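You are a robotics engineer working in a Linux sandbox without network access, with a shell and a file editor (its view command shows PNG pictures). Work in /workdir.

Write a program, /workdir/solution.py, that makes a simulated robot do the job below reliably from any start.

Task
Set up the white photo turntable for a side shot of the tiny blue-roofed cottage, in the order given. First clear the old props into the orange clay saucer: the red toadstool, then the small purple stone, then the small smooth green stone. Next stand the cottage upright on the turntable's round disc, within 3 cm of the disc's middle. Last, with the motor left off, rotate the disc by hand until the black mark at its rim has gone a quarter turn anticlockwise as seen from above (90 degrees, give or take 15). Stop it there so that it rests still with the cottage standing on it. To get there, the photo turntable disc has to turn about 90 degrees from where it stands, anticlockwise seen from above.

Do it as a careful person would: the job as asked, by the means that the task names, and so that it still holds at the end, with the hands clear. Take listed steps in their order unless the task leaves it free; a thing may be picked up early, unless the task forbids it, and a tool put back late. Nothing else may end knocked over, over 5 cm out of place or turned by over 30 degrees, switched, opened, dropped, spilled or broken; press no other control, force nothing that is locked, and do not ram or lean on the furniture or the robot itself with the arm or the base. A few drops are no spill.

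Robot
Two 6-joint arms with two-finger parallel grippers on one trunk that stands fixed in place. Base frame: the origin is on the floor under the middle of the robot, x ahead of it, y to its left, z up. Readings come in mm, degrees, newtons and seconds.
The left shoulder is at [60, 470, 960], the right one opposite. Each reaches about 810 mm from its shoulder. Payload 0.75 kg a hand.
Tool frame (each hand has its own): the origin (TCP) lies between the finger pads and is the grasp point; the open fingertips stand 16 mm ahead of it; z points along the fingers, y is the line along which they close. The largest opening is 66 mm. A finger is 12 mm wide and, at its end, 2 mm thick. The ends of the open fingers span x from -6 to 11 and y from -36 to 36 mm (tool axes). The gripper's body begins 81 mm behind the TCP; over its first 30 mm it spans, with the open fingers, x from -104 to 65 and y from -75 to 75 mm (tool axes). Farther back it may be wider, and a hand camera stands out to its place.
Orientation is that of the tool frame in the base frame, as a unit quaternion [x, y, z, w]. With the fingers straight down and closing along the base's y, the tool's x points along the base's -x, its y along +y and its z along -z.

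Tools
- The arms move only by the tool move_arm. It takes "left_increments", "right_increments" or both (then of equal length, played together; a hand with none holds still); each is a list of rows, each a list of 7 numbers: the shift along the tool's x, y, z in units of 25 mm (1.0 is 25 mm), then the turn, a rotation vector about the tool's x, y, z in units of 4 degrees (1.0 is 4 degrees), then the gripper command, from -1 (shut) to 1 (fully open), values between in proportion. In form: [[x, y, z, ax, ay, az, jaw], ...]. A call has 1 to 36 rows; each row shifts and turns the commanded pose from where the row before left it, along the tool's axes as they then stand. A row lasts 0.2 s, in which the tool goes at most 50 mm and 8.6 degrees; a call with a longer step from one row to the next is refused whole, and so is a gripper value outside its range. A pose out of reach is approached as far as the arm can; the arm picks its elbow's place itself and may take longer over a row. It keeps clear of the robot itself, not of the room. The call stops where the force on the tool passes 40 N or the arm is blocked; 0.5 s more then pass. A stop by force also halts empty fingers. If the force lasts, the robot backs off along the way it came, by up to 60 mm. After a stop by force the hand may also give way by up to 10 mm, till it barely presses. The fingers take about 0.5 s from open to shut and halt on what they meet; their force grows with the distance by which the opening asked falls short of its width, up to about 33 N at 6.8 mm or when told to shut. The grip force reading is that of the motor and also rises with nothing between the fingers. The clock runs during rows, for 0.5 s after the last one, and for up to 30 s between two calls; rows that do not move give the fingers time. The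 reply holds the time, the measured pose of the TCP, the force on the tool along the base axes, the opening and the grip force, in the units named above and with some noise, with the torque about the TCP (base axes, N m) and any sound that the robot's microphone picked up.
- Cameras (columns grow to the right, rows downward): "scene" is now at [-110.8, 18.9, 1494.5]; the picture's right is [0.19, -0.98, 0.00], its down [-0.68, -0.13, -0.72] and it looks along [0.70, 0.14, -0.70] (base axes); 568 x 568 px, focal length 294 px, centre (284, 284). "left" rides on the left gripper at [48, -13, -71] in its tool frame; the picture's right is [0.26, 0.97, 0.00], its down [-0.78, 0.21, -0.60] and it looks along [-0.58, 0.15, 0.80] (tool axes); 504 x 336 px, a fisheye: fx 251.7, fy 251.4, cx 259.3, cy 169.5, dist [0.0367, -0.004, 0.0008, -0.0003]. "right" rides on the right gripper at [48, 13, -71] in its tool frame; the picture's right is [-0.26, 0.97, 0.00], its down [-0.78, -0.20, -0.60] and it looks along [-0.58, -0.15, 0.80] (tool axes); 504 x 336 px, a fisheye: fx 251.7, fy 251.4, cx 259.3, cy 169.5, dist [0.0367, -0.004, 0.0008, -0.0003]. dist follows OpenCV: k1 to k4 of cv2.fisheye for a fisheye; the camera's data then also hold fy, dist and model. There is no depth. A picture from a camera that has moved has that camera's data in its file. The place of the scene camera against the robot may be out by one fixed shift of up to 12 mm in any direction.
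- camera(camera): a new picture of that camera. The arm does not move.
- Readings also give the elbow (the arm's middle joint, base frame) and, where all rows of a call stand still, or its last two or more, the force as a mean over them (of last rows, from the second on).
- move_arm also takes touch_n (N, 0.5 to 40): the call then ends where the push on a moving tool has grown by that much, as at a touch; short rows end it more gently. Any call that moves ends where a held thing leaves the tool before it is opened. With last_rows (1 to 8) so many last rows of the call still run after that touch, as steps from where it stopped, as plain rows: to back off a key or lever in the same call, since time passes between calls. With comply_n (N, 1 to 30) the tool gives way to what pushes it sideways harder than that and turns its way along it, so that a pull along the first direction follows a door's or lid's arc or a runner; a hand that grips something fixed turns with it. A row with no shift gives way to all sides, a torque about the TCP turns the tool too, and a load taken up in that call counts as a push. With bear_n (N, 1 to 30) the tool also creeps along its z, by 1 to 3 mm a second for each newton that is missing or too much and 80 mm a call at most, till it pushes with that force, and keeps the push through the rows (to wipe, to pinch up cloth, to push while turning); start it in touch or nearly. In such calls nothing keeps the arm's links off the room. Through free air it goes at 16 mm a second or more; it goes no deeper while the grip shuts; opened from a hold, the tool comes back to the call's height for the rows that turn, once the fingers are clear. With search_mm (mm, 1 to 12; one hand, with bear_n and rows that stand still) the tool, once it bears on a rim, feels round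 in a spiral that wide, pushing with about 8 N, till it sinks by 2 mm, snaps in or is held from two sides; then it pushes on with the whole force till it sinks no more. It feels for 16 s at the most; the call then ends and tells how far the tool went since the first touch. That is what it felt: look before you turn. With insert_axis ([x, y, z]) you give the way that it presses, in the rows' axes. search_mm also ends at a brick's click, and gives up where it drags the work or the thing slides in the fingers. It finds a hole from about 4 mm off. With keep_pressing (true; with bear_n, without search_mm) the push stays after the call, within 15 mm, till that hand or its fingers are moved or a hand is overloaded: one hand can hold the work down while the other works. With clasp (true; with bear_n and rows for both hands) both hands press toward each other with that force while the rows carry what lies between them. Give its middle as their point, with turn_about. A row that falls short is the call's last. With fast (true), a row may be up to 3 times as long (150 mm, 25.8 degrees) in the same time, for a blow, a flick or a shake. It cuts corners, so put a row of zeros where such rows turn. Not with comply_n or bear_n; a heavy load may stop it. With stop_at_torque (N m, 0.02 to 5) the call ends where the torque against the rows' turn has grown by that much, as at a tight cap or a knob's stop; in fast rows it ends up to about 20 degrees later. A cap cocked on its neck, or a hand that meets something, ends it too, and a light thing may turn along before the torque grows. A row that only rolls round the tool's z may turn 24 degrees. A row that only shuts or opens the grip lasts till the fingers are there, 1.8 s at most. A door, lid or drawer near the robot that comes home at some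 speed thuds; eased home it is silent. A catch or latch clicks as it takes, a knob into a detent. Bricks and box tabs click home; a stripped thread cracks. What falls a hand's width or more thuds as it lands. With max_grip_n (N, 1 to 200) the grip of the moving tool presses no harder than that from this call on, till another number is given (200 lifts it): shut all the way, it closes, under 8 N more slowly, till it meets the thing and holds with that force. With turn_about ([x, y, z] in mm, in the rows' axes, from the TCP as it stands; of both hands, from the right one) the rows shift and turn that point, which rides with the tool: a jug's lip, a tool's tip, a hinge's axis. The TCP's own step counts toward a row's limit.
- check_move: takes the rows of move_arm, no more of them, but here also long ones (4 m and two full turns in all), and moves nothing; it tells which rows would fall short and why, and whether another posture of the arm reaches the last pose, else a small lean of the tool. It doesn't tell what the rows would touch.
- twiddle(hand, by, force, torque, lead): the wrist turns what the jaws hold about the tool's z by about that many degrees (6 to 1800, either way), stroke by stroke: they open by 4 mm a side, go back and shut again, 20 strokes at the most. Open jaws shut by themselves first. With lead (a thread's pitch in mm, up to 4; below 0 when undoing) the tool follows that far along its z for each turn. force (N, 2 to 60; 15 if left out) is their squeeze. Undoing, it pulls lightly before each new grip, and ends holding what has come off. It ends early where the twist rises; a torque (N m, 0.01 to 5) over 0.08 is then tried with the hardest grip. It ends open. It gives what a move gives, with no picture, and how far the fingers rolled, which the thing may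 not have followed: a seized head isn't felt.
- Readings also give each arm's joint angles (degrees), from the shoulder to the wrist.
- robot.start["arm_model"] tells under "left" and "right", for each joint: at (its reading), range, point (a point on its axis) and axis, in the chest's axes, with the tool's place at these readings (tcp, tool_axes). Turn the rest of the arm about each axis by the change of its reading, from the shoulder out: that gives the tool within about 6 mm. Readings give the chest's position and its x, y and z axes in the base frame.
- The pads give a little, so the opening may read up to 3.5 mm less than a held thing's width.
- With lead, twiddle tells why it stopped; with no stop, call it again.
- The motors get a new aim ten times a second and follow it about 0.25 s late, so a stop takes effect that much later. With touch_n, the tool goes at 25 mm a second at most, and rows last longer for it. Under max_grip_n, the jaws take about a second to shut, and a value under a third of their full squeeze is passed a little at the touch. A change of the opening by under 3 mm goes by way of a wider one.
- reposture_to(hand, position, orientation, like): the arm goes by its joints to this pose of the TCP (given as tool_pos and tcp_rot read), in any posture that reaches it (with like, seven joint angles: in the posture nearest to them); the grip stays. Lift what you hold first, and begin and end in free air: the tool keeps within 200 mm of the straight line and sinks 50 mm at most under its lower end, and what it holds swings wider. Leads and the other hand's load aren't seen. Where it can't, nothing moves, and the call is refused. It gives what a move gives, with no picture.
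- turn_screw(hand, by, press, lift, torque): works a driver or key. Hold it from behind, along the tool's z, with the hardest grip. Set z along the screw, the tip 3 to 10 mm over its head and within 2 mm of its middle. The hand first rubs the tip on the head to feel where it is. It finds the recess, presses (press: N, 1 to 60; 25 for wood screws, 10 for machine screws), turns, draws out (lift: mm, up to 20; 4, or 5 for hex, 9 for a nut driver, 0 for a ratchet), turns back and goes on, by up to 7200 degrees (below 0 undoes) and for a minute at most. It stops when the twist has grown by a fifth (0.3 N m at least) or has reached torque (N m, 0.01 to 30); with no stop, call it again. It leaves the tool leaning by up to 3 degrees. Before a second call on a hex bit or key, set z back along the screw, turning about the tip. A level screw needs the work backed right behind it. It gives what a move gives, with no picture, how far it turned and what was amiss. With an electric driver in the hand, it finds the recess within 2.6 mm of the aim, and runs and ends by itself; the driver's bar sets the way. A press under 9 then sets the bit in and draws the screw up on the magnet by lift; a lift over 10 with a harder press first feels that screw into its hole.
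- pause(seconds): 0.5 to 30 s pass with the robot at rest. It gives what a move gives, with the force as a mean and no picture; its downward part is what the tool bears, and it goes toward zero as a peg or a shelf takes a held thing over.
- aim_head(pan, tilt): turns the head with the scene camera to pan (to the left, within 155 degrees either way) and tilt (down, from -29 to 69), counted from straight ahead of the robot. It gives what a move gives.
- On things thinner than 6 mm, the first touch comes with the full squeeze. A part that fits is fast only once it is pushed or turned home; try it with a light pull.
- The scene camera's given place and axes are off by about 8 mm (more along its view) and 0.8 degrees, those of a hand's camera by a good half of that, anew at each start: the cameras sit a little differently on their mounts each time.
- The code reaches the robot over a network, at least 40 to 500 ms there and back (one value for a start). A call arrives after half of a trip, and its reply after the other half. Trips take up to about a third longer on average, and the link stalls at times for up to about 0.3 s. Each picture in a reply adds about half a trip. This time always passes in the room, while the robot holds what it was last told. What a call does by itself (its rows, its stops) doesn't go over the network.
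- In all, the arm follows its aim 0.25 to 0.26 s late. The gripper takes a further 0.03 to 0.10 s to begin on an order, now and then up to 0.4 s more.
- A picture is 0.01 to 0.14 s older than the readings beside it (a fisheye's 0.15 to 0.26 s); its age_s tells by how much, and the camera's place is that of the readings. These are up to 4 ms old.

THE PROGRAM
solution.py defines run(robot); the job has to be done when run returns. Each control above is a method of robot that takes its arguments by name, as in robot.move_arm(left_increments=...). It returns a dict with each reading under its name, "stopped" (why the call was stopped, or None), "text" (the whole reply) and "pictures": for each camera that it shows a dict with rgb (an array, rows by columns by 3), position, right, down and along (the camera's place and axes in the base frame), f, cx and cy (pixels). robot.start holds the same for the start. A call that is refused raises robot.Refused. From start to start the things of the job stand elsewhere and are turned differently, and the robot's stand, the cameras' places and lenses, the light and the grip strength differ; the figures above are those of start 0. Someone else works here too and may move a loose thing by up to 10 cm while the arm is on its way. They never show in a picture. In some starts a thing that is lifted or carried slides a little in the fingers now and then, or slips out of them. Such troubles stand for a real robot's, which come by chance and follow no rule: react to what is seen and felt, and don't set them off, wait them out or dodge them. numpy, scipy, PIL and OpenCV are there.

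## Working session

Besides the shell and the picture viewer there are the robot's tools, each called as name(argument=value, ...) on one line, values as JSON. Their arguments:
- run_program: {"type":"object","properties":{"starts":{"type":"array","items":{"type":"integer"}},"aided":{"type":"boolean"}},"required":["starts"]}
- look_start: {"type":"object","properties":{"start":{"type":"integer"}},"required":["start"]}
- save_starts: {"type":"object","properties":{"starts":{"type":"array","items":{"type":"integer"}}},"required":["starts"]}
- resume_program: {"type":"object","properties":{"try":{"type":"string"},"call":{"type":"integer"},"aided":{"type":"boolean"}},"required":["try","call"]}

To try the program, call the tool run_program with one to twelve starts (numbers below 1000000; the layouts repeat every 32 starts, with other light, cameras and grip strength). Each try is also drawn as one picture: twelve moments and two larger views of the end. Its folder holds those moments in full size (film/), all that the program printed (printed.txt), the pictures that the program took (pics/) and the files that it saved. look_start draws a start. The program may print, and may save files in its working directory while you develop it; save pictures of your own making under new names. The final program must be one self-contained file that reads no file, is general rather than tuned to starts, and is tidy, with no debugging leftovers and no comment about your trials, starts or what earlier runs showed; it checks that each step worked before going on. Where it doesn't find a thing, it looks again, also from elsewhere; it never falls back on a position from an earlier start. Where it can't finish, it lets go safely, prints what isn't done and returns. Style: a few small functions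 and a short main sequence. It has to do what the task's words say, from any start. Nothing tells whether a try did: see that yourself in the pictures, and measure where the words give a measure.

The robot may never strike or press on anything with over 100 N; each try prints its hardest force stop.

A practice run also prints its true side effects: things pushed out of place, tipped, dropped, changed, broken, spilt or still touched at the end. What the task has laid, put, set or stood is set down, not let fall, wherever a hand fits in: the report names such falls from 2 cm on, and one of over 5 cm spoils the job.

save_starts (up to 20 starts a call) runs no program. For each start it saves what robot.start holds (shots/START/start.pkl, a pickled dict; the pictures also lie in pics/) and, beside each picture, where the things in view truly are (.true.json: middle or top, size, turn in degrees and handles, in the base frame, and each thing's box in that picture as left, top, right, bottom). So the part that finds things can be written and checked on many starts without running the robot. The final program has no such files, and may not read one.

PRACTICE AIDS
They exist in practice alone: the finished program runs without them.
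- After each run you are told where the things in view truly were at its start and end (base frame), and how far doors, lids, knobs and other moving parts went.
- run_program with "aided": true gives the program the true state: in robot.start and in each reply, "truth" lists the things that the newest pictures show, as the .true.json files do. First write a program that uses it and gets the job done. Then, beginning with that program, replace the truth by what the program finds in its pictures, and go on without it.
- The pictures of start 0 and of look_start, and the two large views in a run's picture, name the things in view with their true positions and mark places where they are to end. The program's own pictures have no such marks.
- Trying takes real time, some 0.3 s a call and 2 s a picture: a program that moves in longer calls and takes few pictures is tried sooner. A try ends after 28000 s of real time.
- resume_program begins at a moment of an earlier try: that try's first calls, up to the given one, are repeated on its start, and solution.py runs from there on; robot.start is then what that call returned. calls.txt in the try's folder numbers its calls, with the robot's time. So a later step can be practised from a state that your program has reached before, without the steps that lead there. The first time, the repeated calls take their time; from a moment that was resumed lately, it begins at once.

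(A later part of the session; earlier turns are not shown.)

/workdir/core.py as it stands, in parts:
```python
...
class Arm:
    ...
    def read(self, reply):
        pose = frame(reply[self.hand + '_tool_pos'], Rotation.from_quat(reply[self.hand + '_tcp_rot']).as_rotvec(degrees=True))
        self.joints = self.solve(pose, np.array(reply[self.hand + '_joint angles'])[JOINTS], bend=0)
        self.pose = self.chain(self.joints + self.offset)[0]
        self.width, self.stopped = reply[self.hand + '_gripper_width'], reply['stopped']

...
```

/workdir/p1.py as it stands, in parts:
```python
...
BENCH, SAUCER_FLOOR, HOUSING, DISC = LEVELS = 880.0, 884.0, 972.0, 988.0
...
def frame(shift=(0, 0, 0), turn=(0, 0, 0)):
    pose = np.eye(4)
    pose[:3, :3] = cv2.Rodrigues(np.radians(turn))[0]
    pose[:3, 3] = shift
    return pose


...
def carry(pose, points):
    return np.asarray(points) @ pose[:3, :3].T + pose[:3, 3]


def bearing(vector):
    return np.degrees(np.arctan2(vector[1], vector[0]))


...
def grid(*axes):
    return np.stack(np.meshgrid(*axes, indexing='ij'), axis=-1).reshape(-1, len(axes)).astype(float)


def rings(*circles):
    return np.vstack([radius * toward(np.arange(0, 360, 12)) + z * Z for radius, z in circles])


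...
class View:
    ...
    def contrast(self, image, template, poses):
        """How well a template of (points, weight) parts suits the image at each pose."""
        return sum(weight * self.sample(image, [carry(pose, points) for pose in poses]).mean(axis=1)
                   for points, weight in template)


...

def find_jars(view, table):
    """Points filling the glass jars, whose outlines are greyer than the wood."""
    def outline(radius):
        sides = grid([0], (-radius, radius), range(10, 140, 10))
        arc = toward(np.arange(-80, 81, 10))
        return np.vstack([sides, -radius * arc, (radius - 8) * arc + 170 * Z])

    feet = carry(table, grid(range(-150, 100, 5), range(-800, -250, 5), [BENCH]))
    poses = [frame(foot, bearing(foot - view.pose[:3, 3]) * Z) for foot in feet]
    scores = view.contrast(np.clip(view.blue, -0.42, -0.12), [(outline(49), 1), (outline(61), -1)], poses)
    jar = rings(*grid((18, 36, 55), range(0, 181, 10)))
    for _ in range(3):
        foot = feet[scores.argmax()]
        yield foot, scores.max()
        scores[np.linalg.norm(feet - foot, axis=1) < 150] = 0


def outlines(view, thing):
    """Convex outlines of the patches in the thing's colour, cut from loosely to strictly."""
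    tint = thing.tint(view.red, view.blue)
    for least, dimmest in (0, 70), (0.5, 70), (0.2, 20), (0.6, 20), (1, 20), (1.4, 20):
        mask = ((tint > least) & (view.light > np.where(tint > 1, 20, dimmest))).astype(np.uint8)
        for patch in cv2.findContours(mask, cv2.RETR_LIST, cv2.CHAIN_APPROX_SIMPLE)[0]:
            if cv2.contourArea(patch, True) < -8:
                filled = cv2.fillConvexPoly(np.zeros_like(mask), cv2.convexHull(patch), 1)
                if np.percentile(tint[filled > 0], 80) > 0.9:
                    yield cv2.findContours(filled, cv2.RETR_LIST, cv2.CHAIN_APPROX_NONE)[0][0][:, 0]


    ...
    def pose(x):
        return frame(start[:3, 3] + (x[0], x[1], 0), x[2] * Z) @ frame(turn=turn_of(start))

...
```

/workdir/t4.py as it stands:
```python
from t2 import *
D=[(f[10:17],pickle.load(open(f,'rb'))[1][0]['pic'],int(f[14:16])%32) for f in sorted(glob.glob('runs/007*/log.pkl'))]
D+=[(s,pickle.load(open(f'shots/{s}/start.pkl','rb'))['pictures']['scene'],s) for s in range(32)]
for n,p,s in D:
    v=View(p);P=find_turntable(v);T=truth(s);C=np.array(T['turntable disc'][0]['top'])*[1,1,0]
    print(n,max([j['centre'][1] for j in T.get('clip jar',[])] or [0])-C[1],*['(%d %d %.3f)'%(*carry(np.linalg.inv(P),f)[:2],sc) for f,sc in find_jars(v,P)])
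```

View /workdir/v/a.png

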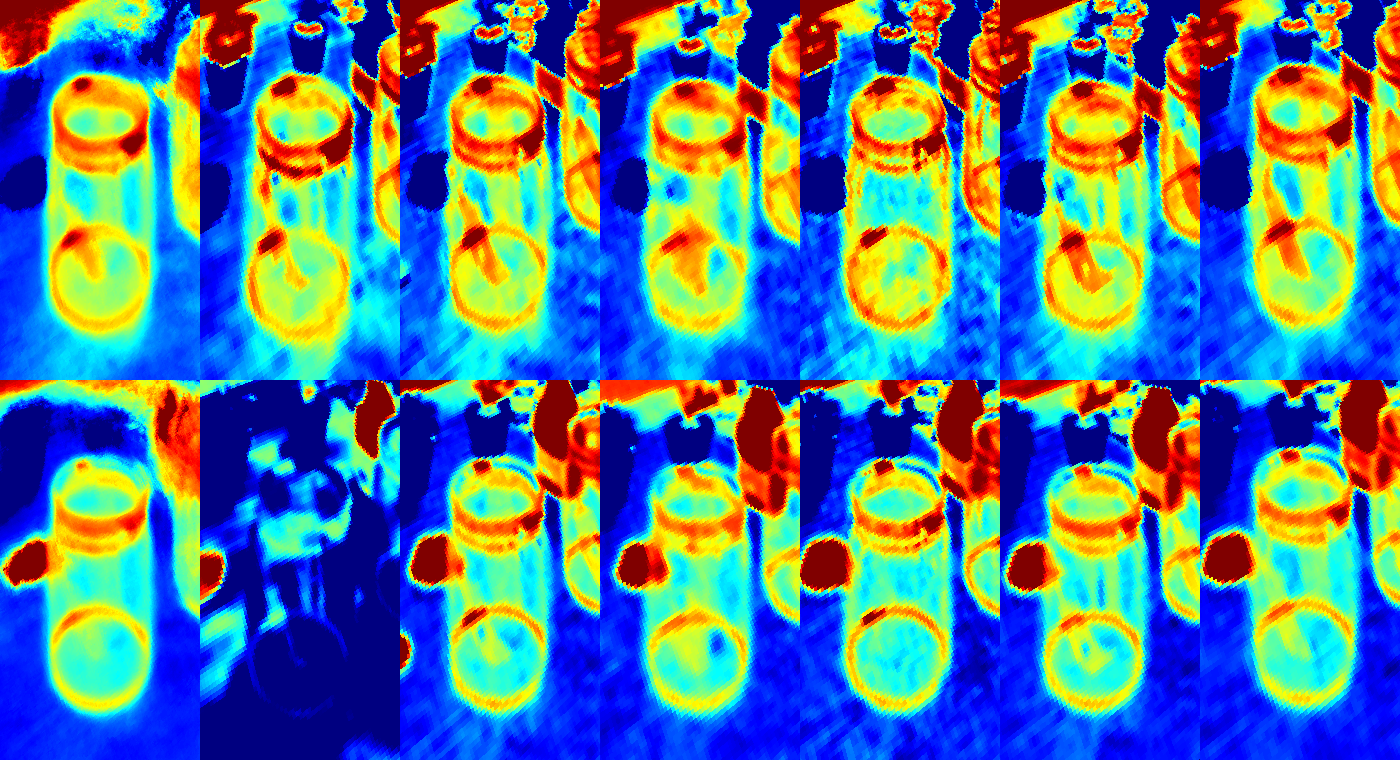

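```bash
cd /workdir && python - <<'E'
s=open('p1.py').read()
a=s.index('def find_jars');b=s.index('def outlines')
s=s[:a]+'''def find_jars(view, table):
    """Points filling the glass jars, whose foot, lid and walls look greyer than the wood."""
    def walls(radius):
        return grid([0], (-radius, radius), range(20, 160, 10))

    template = [(rings((46, 2)), 1.5), (rings((59, 0)), -1), (rings((32, 2)), -0.5), (walls(47), 1), (walls(60), -1),
                (rings((45, 165)), 1), (rings((25, 165)), -0.5), (rings((68, 165)), -0.5)]
    feet = carry(table, grid(range(-150, 100, 5), range(-800, -250, 5), [BENCH]))
    poses = [frame(foot, bearing(foot - view.pose[:3, 3]) * Z) for foot in feet]
    scores = view.contrast(np.clip(view.blue, -0.42, -0.05), template, poses)
    jar = rings(*grid((18, 36, 55), range(0, 181, 10)))
    for _ in range(3):
        foot = feet[scores.argmax()]
        yield foot, scores.max()
        scores[np.linalg.norm(feet - foot, axis=1) < 140] = 0


'''+s[b:]
open('p1.py','w').write(s)
E
python t4.py
```

```text
tart26/ -526.0 (-65 -525 0.286) (-70 -680 0.232) (75 -635 0.136)
tart37/ -567.0 (-65 -555 0.300) (-65 -715 0.264) (70 -665 0.164)
tart48/ -556.0 (-70 -545 0.299) (-70 -705 0.246) (90 -675 0.153)
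tart53/ -581.0 (-65 -574 0.350) (-65 -735 0.219) (80 -689 0.145)
tart61/ -565.0 (-65 -555 0.284) (-65 -715 0.229) (95 -690 0.166)
tart62/ -580.0 (-50 -595 0.286) (-50 -760 0.194) (95 -710 0.156)
0 -564.0 (-65 -560 0.394) (-70 -715 0.266) (95 -680 0.151)
1 -510.0 (-65 -510 0.320) (-70 -670 0.254) (14 -785 0.137)
2 -577.0 (-60 -580 0.285) (-65 -740 0.175) (-15 -445 0.174)
3 -519.0 (-55 -515 0.242) (85 -254 0.202) (-55 -674 0.185)
4 -511.0 (-70 -505 0.364) (-70 -665 0.301) (84 -555 0.120)
5 -567.0 (-65 -565 0.319) (-65 -725 0.195) (69 -669 0.174)
6 -573.0 (-55 -585 0.322) (-55 -750 0.196) (75 -640 0.136)
7 -569.0 (-55 -575 0.371) (-55 -740 0.240) (95 -700 0.110)
8 -514.0 (-65 -525 0.345) (-70 -685 0.296) (65 -755 0.122)
9 -558.0 (-65 -550 0.266) (-65 -705 0.242) (90 -665 0.155)
10 -524.0 (-55 -520 0.390) (-55 -675 0.187) (75 -330 0.153)
11 -566.0 (-50 -575 0.303) (-50 -740 0.195) (95 -685 0.085)
12 -575.0 (-55 -580 0.354) (-55 -740 0.214) (90 -690 0.108)
13 -556.0 (-60 -545 0.218) (-60 -705 0.151) (80 -450 0.127)
14 -508.0 (-65 -510 0.378) (-65 -670 0.326) (69 -550 0.120)
15 -540.0 (-39 -545 0.253) (-44 -705 0.230) (85 -765 0.083)
16 -556.0 (-60 -555 0.241) (40 -339 0.176) (-65 -710 0.173)
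17 -526.0 (-65 -530 0.419) (-70 -685 0.350) (94 -780 0.111)
18 -528.0 (-60 -530 0.332) (-65 -685 0.241) (89 -640 0.126)
19 -577.0 (-65 -580 0.332) (-70 -740 0.224) (80 -800 0.118)
20 -560.0 (-60 -560 0.363) (-60 -720 0.267) (95 -410 0.118)
21 -581.0 (-65 -570 0.278) (-65 -730 0.214) (70 -680 0.137)
22 -550.0 (-50 -560 0.341) (-45 -725 0.221) (80 -655 0.106)
23 -564.0 (-65 -710 0.221) (-65 -555 0.207) (90 -380 0.144)
24 -515.0 (-60 -515 0.240) (-65 -675 0.182) (70 -575 0.109)
25 -569.0 (-65 -570 0.302) (-65 -725 0.177) (65 -345 0.154)
26 -526.0 (-75 -525 0.286) (-80 -680 0.228) (80 -650 0.202)
27 -540.0 (-35 -545 0.294) (-35 -710 0.212) (95 -770 0.085)
28 -565.0 (-70 -550 0.366) (-69 -710 0.264) (70 -664 0.107)
29 -565.0 (-60 -565 0.311) (-60 -730 0.223) (80 -675 0.118)
30 -580.0 (-55 -570 0.268) (-55 -735 0.244) (85 -685 0.176)
31 -170.0 (-50 -580 0.190) (-80 -310 0.166) (80 -445 0.119)
```

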